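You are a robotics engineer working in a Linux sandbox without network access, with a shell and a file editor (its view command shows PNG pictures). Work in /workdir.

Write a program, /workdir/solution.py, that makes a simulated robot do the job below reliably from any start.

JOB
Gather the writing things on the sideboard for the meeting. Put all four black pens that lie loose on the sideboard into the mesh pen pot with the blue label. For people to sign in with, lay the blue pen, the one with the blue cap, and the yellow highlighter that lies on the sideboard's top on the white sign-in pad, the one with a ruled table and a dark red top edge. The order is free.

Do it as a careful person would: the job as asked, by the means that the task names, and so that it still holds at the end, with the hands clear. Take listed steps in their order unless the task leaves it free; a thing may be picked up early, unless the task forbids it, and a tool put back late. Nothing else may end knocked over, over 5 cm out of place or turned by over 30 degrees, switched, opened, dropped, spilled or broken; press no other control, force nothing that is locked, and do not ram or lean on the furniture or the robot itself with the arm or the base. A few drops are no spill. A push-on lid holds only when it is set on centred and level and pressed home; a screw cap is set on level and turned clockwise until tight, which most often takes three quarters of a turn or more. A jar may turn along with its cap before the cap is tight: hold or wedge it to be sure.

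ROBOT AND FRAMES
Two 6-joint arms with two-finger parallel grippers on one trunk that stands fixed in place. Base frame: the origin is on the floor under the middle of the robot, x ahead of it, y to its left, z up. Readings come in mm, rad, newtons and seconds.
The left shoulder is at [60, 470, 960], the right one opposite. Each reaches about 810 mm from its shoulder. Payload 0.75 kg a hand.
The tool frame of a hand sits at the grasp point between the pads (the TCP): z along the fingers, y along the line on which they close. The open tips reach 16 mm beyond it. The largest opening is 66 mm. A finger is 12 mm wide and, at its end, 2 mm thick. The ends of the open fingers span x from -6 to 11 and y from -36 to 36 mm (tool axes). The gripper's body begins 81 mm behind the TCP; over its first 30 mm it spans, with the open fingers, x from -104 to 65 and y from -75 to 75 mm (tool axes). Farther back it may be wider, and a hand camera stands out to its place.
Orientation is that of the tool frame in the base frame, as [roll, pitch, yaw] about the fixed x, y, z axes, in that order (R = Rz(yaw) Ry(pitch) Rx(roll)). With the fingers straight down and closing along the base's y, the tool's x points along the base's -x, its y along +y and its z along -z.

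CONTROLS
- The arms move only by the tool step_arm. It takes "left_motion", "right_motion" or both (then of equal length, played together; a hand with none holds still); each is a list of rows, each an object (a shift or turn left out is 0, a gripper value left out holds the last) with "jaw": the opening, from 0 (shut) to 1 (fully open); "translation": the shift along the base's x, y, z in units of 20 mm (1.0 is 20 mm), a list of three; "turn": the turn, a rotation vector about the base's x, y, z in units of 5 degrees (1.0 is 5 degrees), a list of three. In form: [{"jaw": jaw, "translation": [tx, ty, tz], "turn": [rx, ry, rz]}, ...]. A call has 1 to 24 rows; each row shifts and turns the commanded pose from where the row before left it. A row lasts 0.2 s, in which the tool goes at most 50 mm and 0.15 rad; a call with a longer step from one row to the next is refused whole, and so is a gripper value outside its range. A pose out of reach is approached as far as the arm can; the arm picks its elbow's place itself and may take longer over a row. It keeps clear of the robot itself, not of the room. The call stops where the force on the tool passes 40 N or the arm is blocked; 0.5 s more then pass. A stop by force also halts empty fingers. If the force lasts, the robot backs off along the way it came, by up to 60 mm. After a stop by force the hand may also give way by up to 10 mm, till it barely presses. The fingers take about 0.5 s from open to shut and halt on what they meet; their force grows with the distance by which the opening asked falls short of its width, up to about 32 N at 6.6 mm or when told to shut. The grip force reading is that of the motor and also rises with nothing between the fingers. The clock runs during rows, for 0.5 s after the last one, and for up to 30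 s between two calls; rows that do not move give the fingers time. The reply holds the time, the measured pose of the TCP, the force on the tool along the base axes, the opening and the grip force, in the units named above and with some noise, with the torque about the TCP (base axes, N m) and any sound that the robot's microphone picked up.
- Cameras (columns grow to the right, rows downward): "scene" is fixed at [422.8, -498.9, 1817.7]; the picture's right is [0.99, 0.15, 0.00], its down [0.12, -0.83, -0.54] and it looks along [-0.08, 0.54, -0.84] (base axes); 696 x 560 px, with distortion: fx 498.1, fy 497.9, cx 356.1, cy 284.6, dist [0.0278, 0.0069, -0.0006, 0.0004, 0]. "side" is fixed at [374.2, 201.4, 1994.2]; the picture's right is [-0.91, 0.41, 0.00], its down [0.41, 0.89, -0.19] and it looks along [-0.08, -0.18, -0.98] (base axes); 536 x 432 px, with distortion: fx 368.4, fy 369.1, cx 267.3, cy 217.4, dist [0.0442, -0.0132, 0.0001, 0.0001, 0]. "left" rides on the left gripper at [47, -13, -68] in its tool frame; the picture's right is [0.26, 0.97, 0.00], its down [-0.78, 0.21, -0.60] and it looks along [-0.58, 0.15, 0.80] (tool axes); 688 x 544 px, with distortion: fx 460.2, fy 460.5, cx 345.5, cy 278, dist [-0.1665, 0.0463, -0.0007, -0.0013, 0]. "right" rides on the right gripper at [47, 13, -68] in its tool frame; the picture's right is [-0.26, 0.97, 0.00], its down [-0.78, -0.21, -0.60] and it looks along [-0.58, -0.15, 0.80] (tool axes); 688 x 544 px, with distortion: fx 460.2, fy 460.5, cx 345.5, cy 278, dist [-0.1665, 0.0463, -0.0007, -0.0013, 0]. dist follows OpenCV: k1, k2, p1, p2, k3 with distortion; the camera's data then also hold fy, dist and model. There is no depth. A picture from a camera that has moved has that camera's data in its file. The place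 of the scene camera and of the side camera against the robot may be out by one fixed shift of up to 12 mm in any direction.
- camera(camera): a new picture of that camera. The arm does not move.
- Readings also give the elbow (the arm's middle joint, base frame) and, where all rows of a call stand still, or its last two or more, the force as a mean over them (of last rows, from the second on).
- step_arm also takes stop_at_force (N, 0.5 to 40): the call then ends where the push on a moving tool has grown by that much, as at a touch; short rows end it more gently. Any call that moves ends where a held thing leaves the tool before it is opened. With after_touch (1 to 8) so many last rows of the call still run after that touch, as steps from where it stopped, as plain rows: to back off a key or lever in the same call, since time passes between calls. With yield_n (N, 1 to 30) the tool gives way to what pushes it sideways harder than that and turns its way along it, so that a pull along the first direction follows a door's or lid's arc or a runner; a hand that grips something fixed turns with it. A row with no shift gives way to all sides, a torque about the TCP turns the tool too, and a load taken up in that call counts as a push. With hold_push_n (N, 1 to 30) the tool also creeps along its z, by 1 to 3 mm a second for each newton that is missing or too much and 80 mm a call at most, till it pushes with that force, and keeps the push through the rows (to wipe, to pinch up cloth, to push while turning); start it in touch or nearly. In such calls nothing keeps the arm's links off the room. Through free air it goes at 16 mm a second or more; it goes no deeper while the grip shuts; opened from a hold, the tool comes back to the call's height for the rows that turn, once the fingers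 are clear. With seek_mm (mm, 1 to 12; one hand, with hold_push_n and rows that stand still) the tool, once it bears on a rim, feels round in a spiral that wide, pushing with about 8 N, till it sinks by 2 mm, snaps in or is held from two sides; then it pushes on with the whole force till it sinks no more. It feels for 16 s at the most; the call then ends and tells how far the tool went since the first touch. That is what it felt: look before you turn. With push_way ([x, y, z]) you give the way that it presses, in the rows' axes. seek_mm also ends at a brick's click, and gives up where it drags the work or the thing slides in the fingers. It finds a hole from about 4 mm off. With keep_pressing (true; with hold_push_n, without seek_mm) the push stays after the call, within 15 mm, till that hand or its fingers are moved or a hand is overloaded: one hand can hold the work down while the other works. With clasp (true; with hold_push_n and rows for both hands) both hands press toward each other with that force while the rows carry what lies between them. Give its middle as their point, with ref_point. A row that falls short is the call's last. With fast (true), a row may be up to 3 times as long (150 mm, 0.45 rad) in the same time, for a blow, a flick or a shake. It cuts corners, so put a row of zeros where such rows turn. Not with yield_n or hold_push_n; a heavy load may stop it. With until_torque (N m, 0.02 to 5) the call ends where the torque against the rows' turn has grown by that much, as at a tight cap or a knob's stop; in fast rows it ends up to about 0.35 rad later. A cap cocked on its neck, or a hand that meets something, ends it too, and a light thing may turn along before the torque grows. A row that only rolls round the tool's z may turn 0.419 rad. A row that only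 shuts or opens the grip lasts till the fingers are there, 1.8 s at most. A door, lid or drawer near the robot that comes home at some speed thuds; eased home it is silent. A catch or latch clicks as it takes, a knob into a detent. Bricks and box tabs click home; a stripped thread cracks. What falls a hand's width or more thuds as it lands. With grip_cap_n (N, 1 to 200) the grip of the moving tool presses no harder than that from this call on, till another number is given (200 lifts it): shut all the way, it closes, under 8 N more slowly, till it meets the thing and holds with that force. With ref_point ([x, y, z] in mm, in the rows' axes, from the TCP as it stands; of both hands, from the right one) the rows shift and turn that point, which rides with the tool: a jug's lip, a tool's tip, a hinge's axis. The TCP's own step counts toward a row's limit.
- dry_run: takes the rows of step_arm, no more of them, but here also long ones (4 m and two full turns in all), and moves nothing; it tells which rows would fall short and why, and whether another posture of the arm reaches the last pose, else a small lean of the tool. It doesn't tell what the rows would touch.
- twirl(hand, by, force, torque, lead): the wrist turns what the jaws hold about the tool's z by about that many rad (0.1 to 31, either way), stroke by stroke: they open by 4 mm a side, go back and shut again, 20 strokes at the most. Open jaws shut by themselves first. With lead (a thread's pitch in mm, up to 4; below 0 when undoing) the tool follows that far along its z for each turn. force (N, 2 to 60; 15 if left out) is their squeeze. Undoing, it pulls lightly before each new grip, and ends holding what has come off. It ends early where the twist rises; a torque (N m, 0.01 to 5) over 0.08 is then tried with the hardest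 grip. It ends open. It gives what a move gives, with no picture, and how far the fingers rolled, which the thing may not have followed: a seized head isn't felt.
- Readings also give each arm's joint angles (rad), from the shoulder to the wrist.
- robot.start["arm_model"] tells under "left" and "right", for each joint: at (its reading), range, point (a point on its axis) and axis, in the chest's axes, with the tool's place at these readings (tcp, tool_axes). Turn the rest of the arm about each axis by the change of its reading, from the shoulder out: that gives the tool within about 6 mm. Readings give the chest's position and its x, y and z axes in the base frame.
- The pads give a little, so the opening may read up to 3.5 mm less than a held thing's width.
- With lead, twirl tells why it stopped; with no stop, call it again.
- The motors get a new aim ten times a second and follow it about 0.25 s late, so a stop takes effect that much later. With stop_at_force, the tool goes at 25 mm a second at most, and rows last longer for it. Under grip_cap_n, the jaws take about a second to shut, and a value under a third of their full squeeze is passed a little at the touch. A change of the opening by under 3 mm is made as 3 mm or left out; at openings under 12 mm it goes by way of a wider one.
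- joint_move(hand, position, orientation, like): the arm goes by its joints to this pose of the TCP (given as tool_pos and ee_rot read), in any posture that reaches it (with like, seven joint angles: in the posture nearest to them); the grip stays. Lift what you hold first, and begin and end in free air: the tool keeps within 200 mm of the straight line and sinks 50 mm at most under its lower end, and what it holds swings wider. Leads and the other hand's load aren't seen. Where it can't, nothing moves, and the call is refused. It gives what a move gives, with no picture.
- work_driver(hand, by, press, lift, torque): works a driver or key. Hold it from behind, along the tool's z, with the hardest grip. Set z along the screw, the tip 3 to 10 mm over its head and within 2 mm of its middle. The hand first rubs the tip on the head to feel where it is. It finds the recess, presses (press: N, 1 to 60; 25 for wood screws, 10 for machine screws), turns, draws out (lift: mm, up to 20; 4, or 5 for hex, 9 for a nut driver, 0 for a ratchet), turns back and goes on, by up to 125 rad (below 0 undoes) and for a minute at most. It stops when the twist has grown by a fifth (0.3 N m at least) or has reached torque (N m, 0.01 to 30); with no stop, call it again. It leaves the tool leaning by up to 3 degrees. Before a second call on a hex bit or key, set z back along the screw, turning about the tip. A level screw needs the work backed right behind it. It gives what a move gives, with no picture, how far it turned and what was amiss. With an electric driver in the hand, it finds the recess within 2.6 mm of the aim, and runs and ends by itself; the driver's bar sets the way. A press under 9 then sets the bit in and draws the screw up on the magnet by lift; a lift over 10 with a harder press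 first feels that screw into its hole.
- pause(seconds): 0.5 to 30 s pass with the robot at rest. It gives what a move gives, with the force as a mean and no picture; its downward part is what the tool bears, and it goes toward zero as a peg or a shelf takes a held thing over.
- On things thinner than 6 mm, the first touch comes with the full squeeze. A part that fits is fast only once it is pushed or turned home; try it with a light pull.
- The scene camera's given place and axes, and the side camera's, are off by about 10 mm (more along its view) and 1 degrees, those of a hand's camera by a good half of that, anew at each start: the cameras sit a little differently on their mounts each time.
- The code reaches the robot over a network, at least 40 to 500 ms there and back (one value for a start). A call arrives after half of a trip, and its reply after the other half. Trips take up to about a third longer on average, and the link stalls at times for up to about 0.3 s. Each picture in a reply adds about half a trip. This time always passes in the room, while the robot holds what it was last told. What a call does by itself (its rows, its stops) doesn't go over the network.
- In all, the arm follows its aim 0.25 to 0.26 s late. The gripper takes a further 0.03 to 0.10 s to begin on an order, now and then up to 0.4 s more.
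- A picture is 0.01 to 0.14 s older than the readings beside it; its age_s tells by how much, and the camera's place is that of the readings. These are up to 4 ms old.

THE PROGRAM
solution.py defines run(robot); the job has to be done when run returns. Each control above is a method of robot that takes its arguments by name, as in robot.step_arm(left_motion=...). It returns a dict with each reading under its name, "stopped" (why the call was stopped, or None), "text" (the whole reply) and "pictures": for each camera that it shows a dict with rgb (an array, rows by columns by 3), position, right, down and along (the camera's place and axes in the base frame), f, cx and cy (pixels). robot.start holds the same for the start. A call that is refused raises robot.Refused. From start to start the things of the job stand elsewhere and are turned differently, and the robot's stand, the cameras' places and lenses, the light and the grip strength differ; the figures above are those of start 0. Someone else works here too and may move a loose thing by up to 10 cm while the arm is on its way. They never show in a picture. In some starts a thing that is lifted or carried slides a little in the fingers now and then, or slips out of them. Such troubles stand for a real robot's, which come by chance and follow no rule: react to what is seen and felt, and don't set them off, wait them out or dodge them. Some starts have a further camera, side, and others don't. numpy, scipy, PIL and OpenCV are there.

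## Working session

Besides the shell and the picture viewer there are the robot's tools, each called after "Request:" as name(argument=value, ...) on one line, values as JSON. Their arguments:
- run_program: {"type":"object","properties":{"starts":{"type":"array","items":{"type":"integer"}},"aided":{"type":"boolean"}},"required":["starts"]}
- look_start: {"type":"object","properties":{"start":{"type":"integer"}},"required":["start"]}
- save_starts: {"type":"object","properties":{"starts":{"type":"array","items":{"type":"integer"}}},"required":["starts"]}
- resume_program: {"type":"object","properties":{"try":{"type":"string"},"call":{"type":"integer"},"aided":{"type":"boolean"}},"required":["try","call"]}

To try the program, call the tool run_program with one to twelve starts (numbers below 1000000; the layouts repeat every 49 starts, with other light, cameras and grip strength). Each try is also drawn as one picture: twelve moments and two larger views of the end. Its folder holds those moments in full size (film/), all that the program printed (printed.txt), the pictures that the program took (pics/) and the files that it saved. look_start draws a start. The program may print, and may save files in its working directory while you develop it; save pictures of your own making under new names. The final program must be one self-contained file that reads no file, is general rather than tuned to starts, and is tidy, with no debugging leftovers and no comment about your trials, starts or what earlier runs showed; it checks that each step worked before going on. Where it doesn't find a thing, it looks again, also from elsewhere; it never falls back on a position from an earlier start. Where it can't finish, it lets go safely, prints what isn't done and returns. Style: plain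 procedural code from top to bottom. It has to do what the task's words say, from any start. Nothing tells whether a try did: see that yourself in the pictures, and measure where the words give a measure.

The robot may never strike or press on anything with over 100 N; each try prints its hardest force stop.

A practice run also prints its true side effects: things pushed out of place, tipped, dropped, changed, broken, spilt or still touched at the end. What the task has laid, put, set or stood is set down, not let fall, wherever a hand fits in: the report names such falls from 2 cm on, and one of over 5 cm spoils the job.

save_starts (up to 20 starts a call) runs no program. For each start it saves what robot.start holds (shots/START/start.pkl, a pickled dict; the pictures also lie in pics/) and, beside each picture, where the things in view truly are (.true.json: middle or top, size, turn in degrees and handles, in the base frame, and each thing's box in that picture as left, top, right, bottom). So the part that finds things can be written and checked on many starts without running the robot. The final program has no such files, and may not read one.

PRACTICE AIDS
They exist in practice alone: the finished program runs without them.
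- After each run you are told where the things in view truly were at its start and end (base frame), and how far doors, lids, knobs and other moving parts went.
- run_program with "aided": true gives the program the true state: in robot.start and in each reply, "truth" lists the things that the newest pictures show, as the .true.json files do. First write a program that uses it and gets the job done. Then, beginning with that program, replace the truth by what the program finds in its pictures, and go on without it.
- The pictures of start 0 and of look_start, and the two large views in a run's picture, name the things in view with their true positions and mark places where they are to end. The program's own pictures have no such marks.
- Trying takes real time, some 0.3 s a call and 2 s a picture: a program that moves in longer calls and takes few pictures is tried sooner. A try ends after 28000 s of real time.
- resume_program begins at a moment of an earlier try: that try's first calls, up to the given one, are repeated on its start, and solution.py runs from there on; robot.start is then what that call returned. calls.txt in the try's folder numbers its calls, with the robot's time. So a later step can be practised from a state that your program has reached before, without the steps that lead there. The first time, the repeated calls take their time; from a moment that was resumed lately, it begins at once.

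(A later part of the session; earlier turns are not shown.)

```bash
cd /workdir && ls && wc -l src/*.py && cat src/a_geom.py src/b_pad.py
```

```text
__pycache__
build.sh
cam17.pkl
cand_set_008_start0.pkl
cand_set_old.pkl
crop.py
cues.pkl
dev.py
dev2.py
e1.py
e2.py
e3.py
ed.py
explib.py
fits_0.5_0.06_1.pkl
fits_004_start0.pkl
fits_004_start7.pkl
fits_0_0.04_0.pkl
fits_0_0.04_1.pkl
fits_0_0.1_0.pkl
fits_0_0.1_1.pkl
fits_1_0.04_0.pkl
mkmoves.py
mkset.py
mlog.py
mont.py
moves.pkl
o0.txt
o7.txt
p0.txt
p1.txt
padfit.py
pics
pl.py
pos.pkl
rows_set_008_start0.pkl
rows_set_010_start1.pkl
rows_set_010_start16.pkl
rows_set_old.pkl
runs
set_008_start0.pkl
set_009_start1.pkl
set_009_start16.pkl
set_009_start4.pkl
set_010_start1.pkl
set_010_start16.pkl
set_010_start4.pkl
set_old.pkl
shots
solution.py
src
start0
summ.py
summ2.py
t1.py
t10.py
t11.py
t12.py
t13.py
t14.py
t15.py
t16.py
t17.py
t18.py
t19.py
t2.py
t20.py
t21.py
t22.py
t23.py
t24.py
t25.py
t26.py
t27.py
t28.py
t29.py
t3.py
t30.py
t31.py
t32.py
t33.py
t34.py
t35.py
t36.py
t37.py
t38.py
t39.py
t4.py
t40.py
t41.py
t42.py
t43.py
t44.py
t45.py
t46.py
t47.py
t48.py
t49.py
t5.py
t50.py
t51.py
t52.py
t6.py
t7.py
t8.py
t9.py
v
views.pkl
vis.py
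x1.py
x2.py
  262 src/a_geom.py
  132 src/b_pad.py
   76 src/c_move.py
   81 src/d_calib.py
  219 src/e_find.py
  188 src/g_plan.py
  263 src/h_act.py
  103 src/y_main.py
   74 src/z_wrap.py
 1398 total
"""Put the four black pens into the blue-labelled pot and lay the blue pen and the highlighter on the sign-in pad.

The arms' readings are some degrees off, so each arm first calibrates itself on the ruled pad.
Lengths are in mm and angles in rad; a pose is a 4 x 4 matrix in the base frame.
"""
import itertools

import cv2
import numpy as np
from scipy import ndimage
from scipy.optimize import least_squares
from scipy.spatial.transform import Rotation

DEG = np.pi / 180
HANDS = ("left", "right")
WORK_MIDDLE = (550, 0, 908)  # where the search for the pad begins
TALLEST = 215.0  # height over the top that clears all things on it
WALL = 175.0  # how far the top is free behind the pad's middle
# The spaces that the hands keep out of: the side of the pad, and where they begin beside and ahead of its middle.
CLUTTER = [(-1, 275.0, -55.0), (-1, 385.0, -180.0), (1, 650.0, -180.0)]
MOST_STEPS = 40

# The pad in its own frame: the origin is in the middle of its top, and x points to the red edge.
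PAD_HALF = np.array([148.5, 105.0])
PAD_THICK = 8.0
PAD_RED_FROM = 138.5
PAD_ROWS = np.linspace(-133.6, 107.0, 15)
PAD_COLUMNS = np.array([-92.3, -46.1, 8.5, 75.7, 92.5])

# A thing's frame lies on its axis at one end, with x toward the other. A pen's lies at the tail.
BLACK, BLUE, YELLOW = "black pen", "blue pen", "highlighter"
LENGTH = {BLACK: 147.0, BLUE: 147.0, YELLOW: 124.0}
RADIUS = {BLACK: 4.7, BLUE: 4.7, YELLOW: 8.0}
COUNT = {BLACK: 4, BLUE: 1, YELLOW: 1}
POT_RADIUS = 44.0
POT_HEIGHT = 98.0
POT_FLOOR = 4.0
FULL_POT = (54.0, 138.0)  # radius and height of a pot with pens standing in it

# The hand in its tool frame.
JAW_MAX = 66.0
TIP_Z = 16.0
TIP_CORNERS = np.array([[6.0, -33.0, 16.0], [6.0, 33.0, 16.0]])
# The corners of three cuts through the left finger of a shut hand.
FINGER_CUTS = np.array([[(-4.3, 0, 16), (6, 0, 16), (-4.3, 1.2, 16), (6, 1.2, 16)],
                        [(-23, 5, -37), (19.5, 5, -37), (-14, 32, -37), (14, 32, -37)],
                        [(-28, 7, -60), (25, 7, -60), (-14, 35, -60), (14, 35, -60)]])
# The rest of the hand as boxes: rail, bracket, body and camera.
HAND_BOXES = [((-19, -78, -104), (24, 78, -78)), ((-104, -24, -138), (-32, 24, -100)),
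              ((-32, -30, -200), (24, 30, -104)), ((24, -26, -104), (65, 26, -70))]
# Half of the band within which friction holds each unloaded joint still.
JOINT_PLAY = np.array([2.3, 8.8, 7.4, 2.2, 3.3, 2.9]) / 1000

# How far an arm may differ from its readings: joint angles, shoulder, links, and the camera's shift and turn.
ARM_SPREAD = np.array([0.04, 0.03, 0.03, 0.05, 0.05, 0.06] + [30.0, 30.0, 15.0] + [3.0] * 3 + [5.0, 5.0, 9.0] + [0.012] * 3)

state = {}


class Trouble(Exception):
    """A step that didn't work."""


# ---------------------------------------------------------------- poses and kinematics

def pose(position=(0, 0, 0), rotvec=(0, 0, 0)):
    result = np.eye(4)
    result[:3, :3] = cv2.Rodrigues(np.array(rotvec, float))[0]
    result[:3, 3] = position
    return result


def turn(axis, angle):
    return pose(rotvec=np.eye(3)["xyz".index(axis)] * angle)


def apply(frame, points):
    return np.asarray(points, float) @ frame[:3, :3].T + frame[:3, 3]


def step_between(start, end):
    """Shift and turn from one pose to another, in the base's axes."""
    return np.r_[end[:3, 3] - start[:3, 3], Rotation.from_matrix(end[:3, :3] @ start[:3, :3].T).as_rotvec()]


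def stepped(frame, step):
    return pose(frame[:3, 3] + step[:3], step[3:]) @ pose(-frame[:3, 3]) @ frame


def heading(frame):
    return np.arctan2(frame[1, 0], frame[0, 0])


def wrapped(angle):
    return (angle + np.pi) % (2 * np.pi) - np.pi


def hand_pose(tcp, yaw=0.0, pitch=0.0, roll=0.0):
    """Fingers down, then pitched to point ahead, rolled to point left, and yawed."""
    return pose(tcp) @ turn("z", yaw) @ turn("x", roll) @ turn("y", np.pi - pitch)


def read_pose(hand):
    reading = state["reading"]
    return pose(reading[hand + "_tool_pos"], Rotation.from_euler("xyz", reading[hand + "_ee_rot"]).as_rotvec())


def forward(shape, q):
    """The tool's pose at joint angles q. An arm's shape is its shoulder's place and its three links' lengths."""
    upper, fore, wrist = (pose((0, 0, length)) for length in shape[3:])
    return (pose(shape[:3], (0, 0, q[0])) @ turn("y", q[1]) @ upper @ turn("y", q[2]) @ fore
            @ turn("z", q[3]) @ turn("y", q[4]) @ turn("z", q[5]) @ wrist)


def inverse(shape, tool):
    """Joint angles with the elbow up. Out of reach, the arm comes out straight."""
    upper, fore, wrist = shape[3:]
    span = tool[:3, 3] - wrist * tool[:3, 2] - shape[:3]
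    bend = np.arccos(np.clip((span @ span - upper ** 2 - fore ** 2) / (2 * upper * fore), -1, 1))
    swing = np.arctan2(span[1], span[0])
    lean = np.arctan2(np.hypot(*span[:2]), span[2]) - np.arctan2(fore * np.sin(bend), upper + fore * np.cos(bend))
    rest = (turn("z", swing) @ turn("y", lean + bend)).T[:3, :3] @ tool[:3, :3]
    return np.array([swing, lean, bend, np.arctan2(rest[1, 2], rest[0, 2]),
                     np.arccos(np.clip(rest[2, 2], -1, 1)), np.arctan2(rest[2, 1], -rest[2, 0])])


def sag(q):
    """How far the arm's weight draws each joint away from its aim."""
    upper, fore, wrist = np.sin([q[1], q[1] + q[2], q[1] + q[2] + q[4] * np.cos(q[3])])
    return np.array([0, 19 * upper + 13 * fore + 4 * wrist, 6.6 * fore, 0, 4.2 * wrist, 0]) / 1000


def joint_play(q):
    return JOINT_PLAY + abs(sag(q)) * (0, 0.47, 0, 0, 0, 0)


def read_joints(hand):
    return inverse(state[hand]["shape"], read_pose(hand))


def set_up_arm(hand, start):
    """Take the arm's shape, its joint limits and its camera's mount from the start data."""
    model = start["arm_model"][hand]
    points = np.array(model["point"] + [model["tcp"]])[[1, 3, 5, 7]]
    shape = np.r_[points[0] + start["chest position"], np.linalg.norm(np.diff(points, axis=0), axis=1)]
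    arm = state[hand] = {"shape": shape, "errors": np.zeros(18), "views": [], "tips": None}
    arm["command"] = forward(shape, read_joints(hand) - sag(read_joints(hand)))
    limits = np.delete(model["range"], 2, axis=0)
    limits[1:3] += (read_joints(hand) - np.delete(model["at"], 2))[1:3, None]
    limits[2, 0] = 0.3   # clear of the straight elbow
    limits[4, 0] = 0.25  # and of the straight wrist
    arm["limits"] = limits
    arm["mount"] = np.linalg.inv(read_pose(hand)) @ told_camera(start["pictures"][hand])["pose"]


def pose_at(hand, q, errors=None):
    """Where the tool really is at these joint readings."""
    errors = state[hand]["errors"] if errors is None else errors
    return forward(state[hand]["shape"] + errors[6:12], q + errors[:6])


def true_pose(hand):
    return pose_at(hand, read_joints(hand))


def joints_for(hand, tool):
    errors = state[hand]["errors"]
    return inverse(state[hand]["shape"] + errors[6:12], tool) - errors[:6]


def joint_margin(hand, tool):
    q, limits = joints_for(hand, tool), state[hand]["limits"]
    return min((q - limits[:, 0]).min(), (limits[:, 1] - q).min())


# ---------------------------------------------------------------- cameras

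def told_camera(picture):
    axes = np.array([picture["right"], picture["down"], picture["along"]], float).T
    return {"pose": pose(picture["position"], Rotation.from_matrix(axes).as_rotvec()),
            "focal": np.array([picture["f"], picture.get("fy", picture["f"])]),
            "centre": np.array([picture["cx"], picture["cy"]]),
            "dist": np.array(picture.get("dist", np.zeros(5)), float),
            "rgb": picture["rgb"], "free": np.ones(picture["rgb"].shape[:2], np.float32)}


def project(view, points, camera=None):
    """Pixels of base-frame points; what is behind the camera or far aside lands outside the picture."""
    camera = view["pose"] if camera is None else camera
    local = (np.asarray(points, float) - camera[:3, 3]) @ camera[:3, :3]
    depth = np.maximum(local[..., 2], 1e-3)
    x, y = local[..., 0] / depth, local[..., 1] / depth
    r2 = np.minimum(x * x + y * y, 2.0)
    k1, k2, p1, p2, k3 = view["dist"]
    radial = 1 + r2 * (k1 + r2 * (k2 + r2 * k3))
    bent = np.stack([x * radial + 2 * p1 * x * y + p2 * (r2 + 2 * x * x),
                     y * radial + 2 * p2 * x * y + p1 * (r2 + 2 * y * y)], -1)
    return np.clip(bent * view["focal"] + view["centre"], -5000, 5000)


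def sample(image, pixels):
    pixels = pixels.astype(np.float32)
    return cv2.remap(image, pixels[..., 0], pixels[..., 1], cv2.INTER_LINEAR)


def plane_pixels(view, frame, half, step):
    """Pixels of a square grid on the xy plane of a frame; columns run along x, rows along y."""
    xs, ys = (np.arange(-round(h / step), round(h / step) + 1) * step for h in half)
    grid = xs[None, :, None] * frame[:3, 0] + ys[:, None, None] * frame[:3, 1] + frame[:3, 3]
    return project(view, grid)


def log_colours(view):
    if "log" not in view:
        view["log"] = np.log(view["rgb"].astype(np.float32) + 8)
    return view["log"]


def mount_pose(hand, errors=None):
    errors = state[hand]["errors"] if errors is None else errors
    return state[hand]["mount"] @ pose(errors[12:15], errors[15:])


def finger_pieces(opening):
    """Points that span the convex pieces of both fingers."""
    for side, first in itertools.product((-1, 1), range(len(FINGER_CUTS) - 1)):
        corners = (FINGER_CUTS[first:first + 2].reshape(-1, 3) + (0, opening / 2, 0)) * (1, side, 1)
        yield np.linspace(corners[:, None], corners[None], 12).reshape(-1, 3)


def finger_mask(view, mount):
    """The part of a hand camera's picture that its own fingers cover."""
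    covered = np.zeros(view["rgb"].shape[:2], np.uint8)
    for points in finger_pieces(view["opening"]):
        pixels = project(view, points[apply(np.linalg.inv(mount), points)[:, 2] > 4], mount)
        cv2.fillConvexPoly(covered, cv2.convexHull(np.round(pixels).astype(np.int32)), 1)
    return covered


def place_view(view):
    """Give a hand camera's picture the pose and the finger mask that follow from the present calibration."""
    hand = view["hand"]
    view["pose"] = pose_at(hand, view["q"]) @ mount_pose(hand)
    brush = cv2.getStructuringElement(cv2.MORPH_ELLIPSE, (61, 61) if state[hand]["tips"] is None else (9, 9))
    view["free"] = 1 - cv2.dilate(finger_mask(view, mount_pose(hand)), brush).astype(np.float32)


def make_view(name, picture):
    view = told_camera(picture)
    if name in HANDS:
        tool = view["pose"] @ np.linalg.inv(state[name]["mount"])
        view.update(hand=name, q=inverse(state[name]["shape"], tool), opening=state["reading"][name + "_opening"])
        place_view(view)
    else:
        view["pose"] = state.get(name, view["pose"])
    return view


def look(name):
    return make_view(name, state["robot"].camera(camera=name)["pictures"][name])


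# ---------------------------------------------------------------- finding the pad

def plain_light(view):
    """The picture's brightness without thin dark lines."""
    return cv2.morphologyEx(log_colours(view)[..., 1], cv2.MORPH_CLOSE, np.ones((5, 5)))


def match_pad(view):
    """Search a room camera's picture for a white sheet of the pad's size with a red edge."""
    step, reach, guess = 3.0, 450, pose(WORK_MIDDLE)
    colours = log_colours(view)
    red = cv2.blur(colours[..., 0] - np.maximum(colours[..., 1], colours[..., 2]), (3, 3))
    layers = np.dstack([plain_light(view), np.clip(red - np.median(red) - 0.1, 0, 0.3), view["free"]])
    flat = sample(layers, plane_pixels(view, guess, [reach + 190] * 2, step))
    long_side, short_side = (2 * PAD_HALF / step).astype(int)
    front, back, side = (int(round(v / step)) for v in (PAD_HALF[0], PAD_RED_FROM, PAD_HALF[1]))
    middle = flat.shape[0] // 2
    border = middle - int(reach / step)
    best = (-np.inf, guess)
    for yaw in np.arange(-180, 180, 4.0):
        light, red, free = cv2.split(cv2.warpAffine(flat, cv2.getRotationMatrix2D((middle, middle), yaw, 1), flat.shape[:2]))
        free = cv2.erode(free, np.ones((5, 5))) > 0.99
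        light = cv2.GaussianBlur(light, (0, 0), 1.0)
        across = cv2.blur(np.clip(cv2.Sobel(light, -1, 1, 0) / 8, -0.12, 0.12) * free, (1, short_side))
        along = cv2.blur(np.clip(cv2.Sobel(light, -1, 0, 1) / 8, -0.12, 0.12) * free, (long_side, 1))
        strip = cv2.blur(red * free, (3, short_side))
        score = (np.roll(across, front, 1) - np.roll(across, -back, 1) + np.roll(strip, -back - 2, 1)
                 + np.roll(along, side, 0) - np.roll(along, -side, 0))
        _, top, _, cell = cv2.minMaxLoc(score[border:-border, border:-border])
        if top > best[0]:
            best = (top, guess @ turn("z", yaw * DEG) @ pose((*(np.array(cell) + border - middle) * step, 0)))
    return best[1]


def pad_marks(rules):
    """Points on the pad's outline and rules, their outward normals, and which of them are on rules."""
    marks = []
    for y in np.arange(-98, 99, 5.0):
        marks += [(-PAD_HALF[0], y, -1, 0, 0), (PAD_RED_FROM, y, 1, 0, 0)]
    for x in np.arange(-142, 134, 5.0):
        marks += [(x, -PAD_HALF[1], 0, -1, 0), (x, PAD_HALF[1], 0, 1, 0)]
    if rules:
        marks += [(x, y, 1, 0, 1) for x in PAD_ROWS for y in np.arange(-86, 87, 9.0) if abs(y - PAD_COLUMNS).min() > 3]
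        marks += [(x + dx, y, 0, 1, 1) for y in PAD_COLUMNS for x in PAD_ROWS[:-2] for dx in (4.5, 8.6, 12.7)]
    marks = np.array(marks)
    zero = np.zeros(len(marks))
    return np.c_[marks[:, :2], zero], np.c_[marks[:, 2:4], zero], marks[:, 4:] > 0


def catch_pad(view, pad):
    """Try many camera poses round the expected one, and keep the one that fits the pad's outline best."""
    random = np.random.default_rng(0)
    spread = np.array([15.0] * 3 + [3 * DEG] * 3)
    layers = np.dstack([cv2.GaussianBlur(plain_light(view), (0, 0), 1.5), view["free"]])
    points, normals, _ = (values[::3] for values in pad_marks(False))
    best = np.zeros((1, 6))
    for count, width, scatter in ((12000, 9, 1.0), (4000, 6, 0.4), (3000, 4, 0.2), (3000, 2.5, 0.1), (2000, 1.5, 0.05)):
        trials = best[random.integers(len(best), size=count)] + scatter * spread * random.normal(size=(count, 6))
        axes = Rotation.from_rotvec(trials[:, 3:]).as_matrix()
        inside, outside = (
            sample(layers, project(view, (apply(np.linalg.inv(view["pose"]) @ pad, points + side * width * normals)
                                          - trials[:, None, :3]) @ axes, np.eye(4))) for side in (-1, 1))
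        seen = np.minimum(inside[..., 1], outside[..., 1]) > 0.99
        score = np.where(seen, np.clip((inside - outside)[..., 0] / 0.2, 0, 1), 0.4).sum(1)
        best = trials[np.argsort(0.3 * ((trials / spread) ** 2).sum(1) - score)[:40]]
    return view["pose"] @ pose(best[0, :3], best[0, 3:])


def find_edges(view, camera, pad, reach, rules):
    """Search across the pad's expected lines. Returns what is found, and how many of the marks are in sight."""
    points, normals, on_rule = pad_marks(rules)
    pixels = project(view, apply(pad, points), camera)
    along = project(view, apply(pad, points + np.cross((0, 0, 1), normals)), camera) - pixels
    along /= np.linalg.norm(along, axis=1, keepdims=True) + 1e-9
    across = along[:, ::-1] * (1, -1)
    scale = ((project(view, apply(pad, points + normals), camera) - pixels) * across).sum(1, keepdims=True)
    across *= np.sign(scale)
    offsets = np.arange(-40, 40.1, 0.5)
    lines = pixels[:, None] + offsets[:, None] * across[:, None]
    light = log_colours(view)[..., 1] if rules else plain_light(view)
    profile = np.mean([sample(light, lines + t * along[:, None]) for t in range(-3, 4)], axis=0)
    response = np.where(on_rule, 25 * ndimage.gaussian_filter1d(profile, 2, order=2),
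                        -5 * ndimage.gaussian_filter1d(profile, 2, order=1))
    free = ndimage.minimum_filter1d(sample(view["free"], lines), 17) > 0.99
    response *= free & (abs(offsets) <= np.clip(reach * abs(scale), 1.5, 36))
    rows, peak = np.arange(len(points)), np.clip(response.argmax(1), 1, len(offsets) - 2)
    before, top, after = (response[rows, peak + k] for k in (-1, 0, 1))
    found = (top > 0.07) & (before > 0) & (after > 0)
    offset = offsets[peak] + 0.25 * (before - after) / np.minimum(before - 2 * top + after, -1e-9)
    edges = apply(pad, points[found]), (pixels + offset[:, None] * across)[found], across[found]
    return edges, free[:, len(offsets) // 2].sum()


def trace_pad(view, camera, pad):
    """Fit a camera's pose to the pad's lines. Returns it with its covariance and the share of lines that agree."""
    spread = np.array([20.0] * 3 + [3 * DEG] * 3)

    def misfit(x):
        points, pixels, across = edges
        return np.r_[((project(view, points, camera @ pose(x[:3], x[3:])) - pixels) * across).sum(1), x / spread]

    for reach, rules in ((7, False), (5, True), (3, True), (2, True)):
        edges, in_sight = find_edges(view, camera, pad, reach, rules)
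        if len(edges[0]) < 25:
            return camera, np.diag(spread ** 2), 0.0
        fit = least_squares(misfit, np.zeros(6), x_scale=spread, loss="soft_l1", f_scale=reach / 6, max_nfev=15)
        camera = camera @ pose(fit.x[:3], fit.x[3:])
    return camera, np.linalg.inv(fit.jac.T @ fit.jac), (abs(fit.fun[:-6]) < 0.8).sum() / max(in_sight, 100)


def find_finger_tips(views):
    """Pixels of the open fingers' tip corners. The brightest of several pictures shows only the fingers dark."""
    light = np.max([cv2.GaussianBlur(log_colours(view)[..., 1], (0, 0), 0.8) for view in views], axis=0)
    mount = state[views[0]["hand"]]["mount"]
    shape = finger_mask(views[0], mount).astype(np.float32)
    outline = cv2.GaussianBlur(shape, (0, 0), 6) - cv2.GaussianBlur(shape, (0, 0), 1.5)
    tips, zoom, half, reach = [], 4, 10, 80
    for corner, side in zip(TIP_CORNERS, (-1, 1)):
        x, y = project(views[0], corner, mount).astype(int)
        around = light[y - 20 - reach:y + 55 + reach, x - 40 - reach:x + 40 + reach]
        match = cv2.matchTemplate(around, outline[y - 20:y + 55, x - 40:x + 40], cv2.TM_CCOEFF)
        x, y = np.array(cv2.minMaxLoc(match)[3]) - reach + (x, y)
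        patch = cv2.resize(np.exp(light[y - half:y + half, x - half:x + half]), None, fx=zoom, fy=zoom)
        dark = np.uint8(patch <= np.percentile(patch, (5, 50)).mean())
        rows, columns = np.nonzero(cv2.morphologyEx(dark, cv2.MORPH_OPEN, np.ones((5, 5))))
        if not len(rows):
            return None
        tip = np.argmin(rows + side * columns)
        tips.append((np.array([columns[tip], rows[tip]]) + 0.5) / zoom - 0.5 + (x - half, y - half))
    return np.array(tips)
```

```bash
cd /workdir && cat src/c_move.py src/d_calib.py
```

```text
# ---------------------------------------------------------------- moving

def play(hand, rows):
    for first in range(0, len(rows), 24):
        try:
            state["reading"] = state["robot"].step_arm(**{hand + "_motion": rows[first:first + 24]})
        except state["robot"].Refused as refusal:
            raise Trouble(f"a move was refused ({refusal})") from refusal
        if state["reading"]["stopped"]:
            state[hand]["command"] = read_pose(hand)
            raise Trouble(f"the {hand} arm was {state['reading']['stopped']}")


def rows_along(path, pace):
    """Rows that follow a finely spaced path of poses by at most pace mm each."""
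    steps = np.array([step_between(a, b) for a, b in zip(path, path[1:])])
    lengths = np.maximum(np.linalg.norm(steps[:, :3], axis=1) / pace, np.linalg.norm(steps[:, 3:], axis=1) / 0.11)
    done = np.r_[0, np.cumsum(lengths + 1e-6)]
    stops = [path[i] for i in np.searchsorted(done, np.linspace(0, done[-1], int(done[-1]) + 2) - 1e-9)]
    steps = [step_between(a, b) for a, b in zip(stops, stops[1:])]
    return [{"translation": (step[:3] / 20).tolist(), "turn": (step[3:] / (5 * DEG)).tolist()} for step in steps]


def path_to(hand, aim, straight, count):
    """Poses from the commanded one to that at these joint angles, in a straight line or by turning the joints evenly."""
    start, shape = state[hand]["command"], state[hand]["shape"]
    if straight:
        return [stepped(start, step) for step in np.linspace(np.zeros(6), step_between(start, forward(shape, aim)), count)]
    return [forward(shape, q) for q in np.linspace(inverse(shape, start), aim, count)]


def aim_for(hand, goal, straight):
    """The joint angles to command so that sag and friction leave the arm at the goal; and where it should come to rest."""
    leads, rests = np.linspace(-1, 1, 81)[:, None] * joint_play(goal), read_joints(hand)
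    for share, tool in zip(np.linspace(0, 1, 13)[1:], path_to(hand, goal - sag(goal), straight, 13)[1:]):
        q = inverse(state[hand]["shape"], tool)
        rests = np.clip(rests, *(q + sag(q) + share * leads + side * joint_play(q) for side in (-1, 1)))
    best = (abs(rests - goal) + 0.02 * abs(leads)).argmin(0), range(6)
    return goal - sag(goal) + leads[best], rests[best]


def move(hand, tool, pace=30.0, straight=True, jaw=None):
    """Bring the tool to a true pose. A part of each miss goes into what is known of the commanded pose."""
    arm = state[hand]
    aim, expected = aim_for(hand, np.clip(joints_for(hand, tool), *arm["limits"].T), straight)
    path = path_to(hand, aim, straight, 301)
    rows = rows_along(path, pace)
    if jaw is not None:
        rows[0]["jaw"] = jaw / JAW_MAX
    play(hand, rows + [{}])
    arm["command"] = stepped(path[-1], step_between(forward(arm["shape"], expected), read_pose(hand)) / 4)
    if np.linalg.norm(true_pose(hand)[:3, 3] - tool[:3, 3]) > 45:
        raise Trouble(f"the {hand} arm didn't get there")


def hand_points(opening):
    """Points all over the hand, in its tool frame."""
    boxes = [np.stack(np.meshgrid(*[np.linspace(a, b, 2 + int((b - a) / 18)) for a, b in zip(*box)]), -1).reshape(-1, 3)
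             for box in HAND_BOXES]
    fingers = (np.linspace(FINGER_CUTS[0], FINGER_CUTS[1], 6).reshape(-1, 3), FINGER_CUTS[2])
    fingers = np.concatenate(fingers) + (0, opening / 2, 0)
    return np.concatenate(boxes + [fingers, fingers * (1, -1, 1)])


def viewing_pose(hand, target, distance, yaw, pitch, roll=0.0):
    """The tool's pose in which its camera sees the target between the fingertips, from that distance."""
    camera = state[hand]["mount"][:3, 3]
    ray = np.array([0, 0, TIP_Z]) - camera
    return hand_pose(target, yaw, pitch, roll) @ pose(-camera - ray * distance / np.linalg.norm(ray))


def bearing(hand, point):
    offset = np.asarray(point)[:2] - state[hand]["shape"][:2]
    return np.arctan2(offset[1], offset[0])


# ---------------------------------------------------------------- calibration

def pose_gap(first, second):
    """Shift and turn from the first pose to the second, in the first one's axes."""
    gap = np.linalg.inv(first) @ second
    return np.r_[gap[:3, 3], cv2.Rodrigues(gap[:3, :3])[0].ravel()]


def view_misfit(view, errors):
    hand = view["hand"]
    return view["weight"] @ pose_gap(view["traced"], pose_at(hand, view["q"], errors) @ mount_pose(hand, errors))


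def fit_arm(hand):
    """Fit the arm's errors to its views of the pad and of its own fingertips. Returns the worst view's misfit."""
    arm = state[hand]

    def misfit(errors):
        parts = [view_misfit(view, errors) for view in arm["views"]] + [errors / ARM_SPREAD]
        if arm["tips"] is not None:
            parts.append((project(arm["views"][0], TIP_CORNERS, mount_pose(hand, errors)) - arm["tips"]).ravel())
        return np.concatenate(parts)

    arm["errors"] = least_squares(misfit, arm["errors"], x_scale=ARM_SPREAD, loss="soft_l1", f_scale=3, max_nfev=20).x
    return max(np.linalg.norm(view_misfit(view, arm["errors"])) for view in arm["views"])


def note_pad(view, camera):
    """Trace the pad in a hand camera's picture. Tells whether its lines agree."""
    view["traced"], covariance, share = trace_pad(view, camera, state["pad"])
    covariance = covariance + np.diag([0.8 ** 2] * 3 + [(0.2 * DEG) ** 2] * 3)
    view["weight"] = np.linalg.inv(np.linalg.cholesky(covariance))
    return share >= 0.8


def high_enough(points):
    """Tells whether these points pass above whatever may stand on the top."""
    x, y, z = apply(np.linalg.inv(state["top"]), points).T
    return (z > np.where((y < -PAD_HALF[1] - 110) & (x > -PAD_HALF[0] - 30), TALLEST, 100)).all()


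def calibration_poses(hand, count):
    """Joint angles at which a hand looks at the pad, as different from each other as may be."""
    ahead, points = bearing(hand, state["pad"][:3, 3]), hand_points(JAW_MAX)
    middle = state["pad"][:3, 3] - 25 * np.array([np.cos(ahead), np.sin(ahead), 0])
    options = [viewing_pose(hand, middle, distance, ahead + yaw * DEG, pitch * DEG, roll * DEG)
               for distance, pitch, yaw, roll in itertools.product(
                   (330, 260, 400), (0, 10, -15, 20, -30, 30), (0, -25, 25, -50, 50), (0, -18, 18))]
    options = [tool for tool in options if joint_margin(hand, tool) > 0.08 and high_enough(apply(tool, points))]
    if len(options) < count:
        raise Trouble(f"the {hand} arm can't look at the pad")
    options = np.array([joints_for(hand, tool) for tool in options])
    joints = options * (2, 2, 2, 1, 1.5, 0.7)
    chosen = [0]
    while len(chosen) < count:
        chosen.append(np.linalg.norm(joints[:, None] - joints[chosen], axis=2).min(1).argmax())
    order = [chosen.pop(0)]
    while chosen:
        order.append(chosen.pop(np.linalg.norm(joints[chosen] - joints[order[-1]], axis=1).argmin()))
    return options[order]


def calibrate(hand, count):
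    """Look at the pad from several poses and fit the arm to what it sees."""
    arm, pictures = state[hand], []
    arm.update(views=[], tips=None, errors=np.zeros(18))
    for q in calibration_poses(hand, count):
        move(hand, pose_at(hand, q), straight=False, jaw=JAW_MAX)
        pictures.append(look(hand))
        if note_pad(pictures[-1], catch_pad(pictures[-1], state["pad"])):
            arm["views"].append(pictures[-1])
            fit_arm(hand)
    if len(arm["views"]) < 5:
        raise Trouble(f"the {hand} camera didn't see enough of the pad")
    arm["tips"] = find_finger_tips(pictures)
    if arm["tips"] is None or fit_arm(hand) > 5:
        raise Trouble(f"the {hand} camera's pictures don't agree")
    for view in arm["views"]:
        place_view(view)
```

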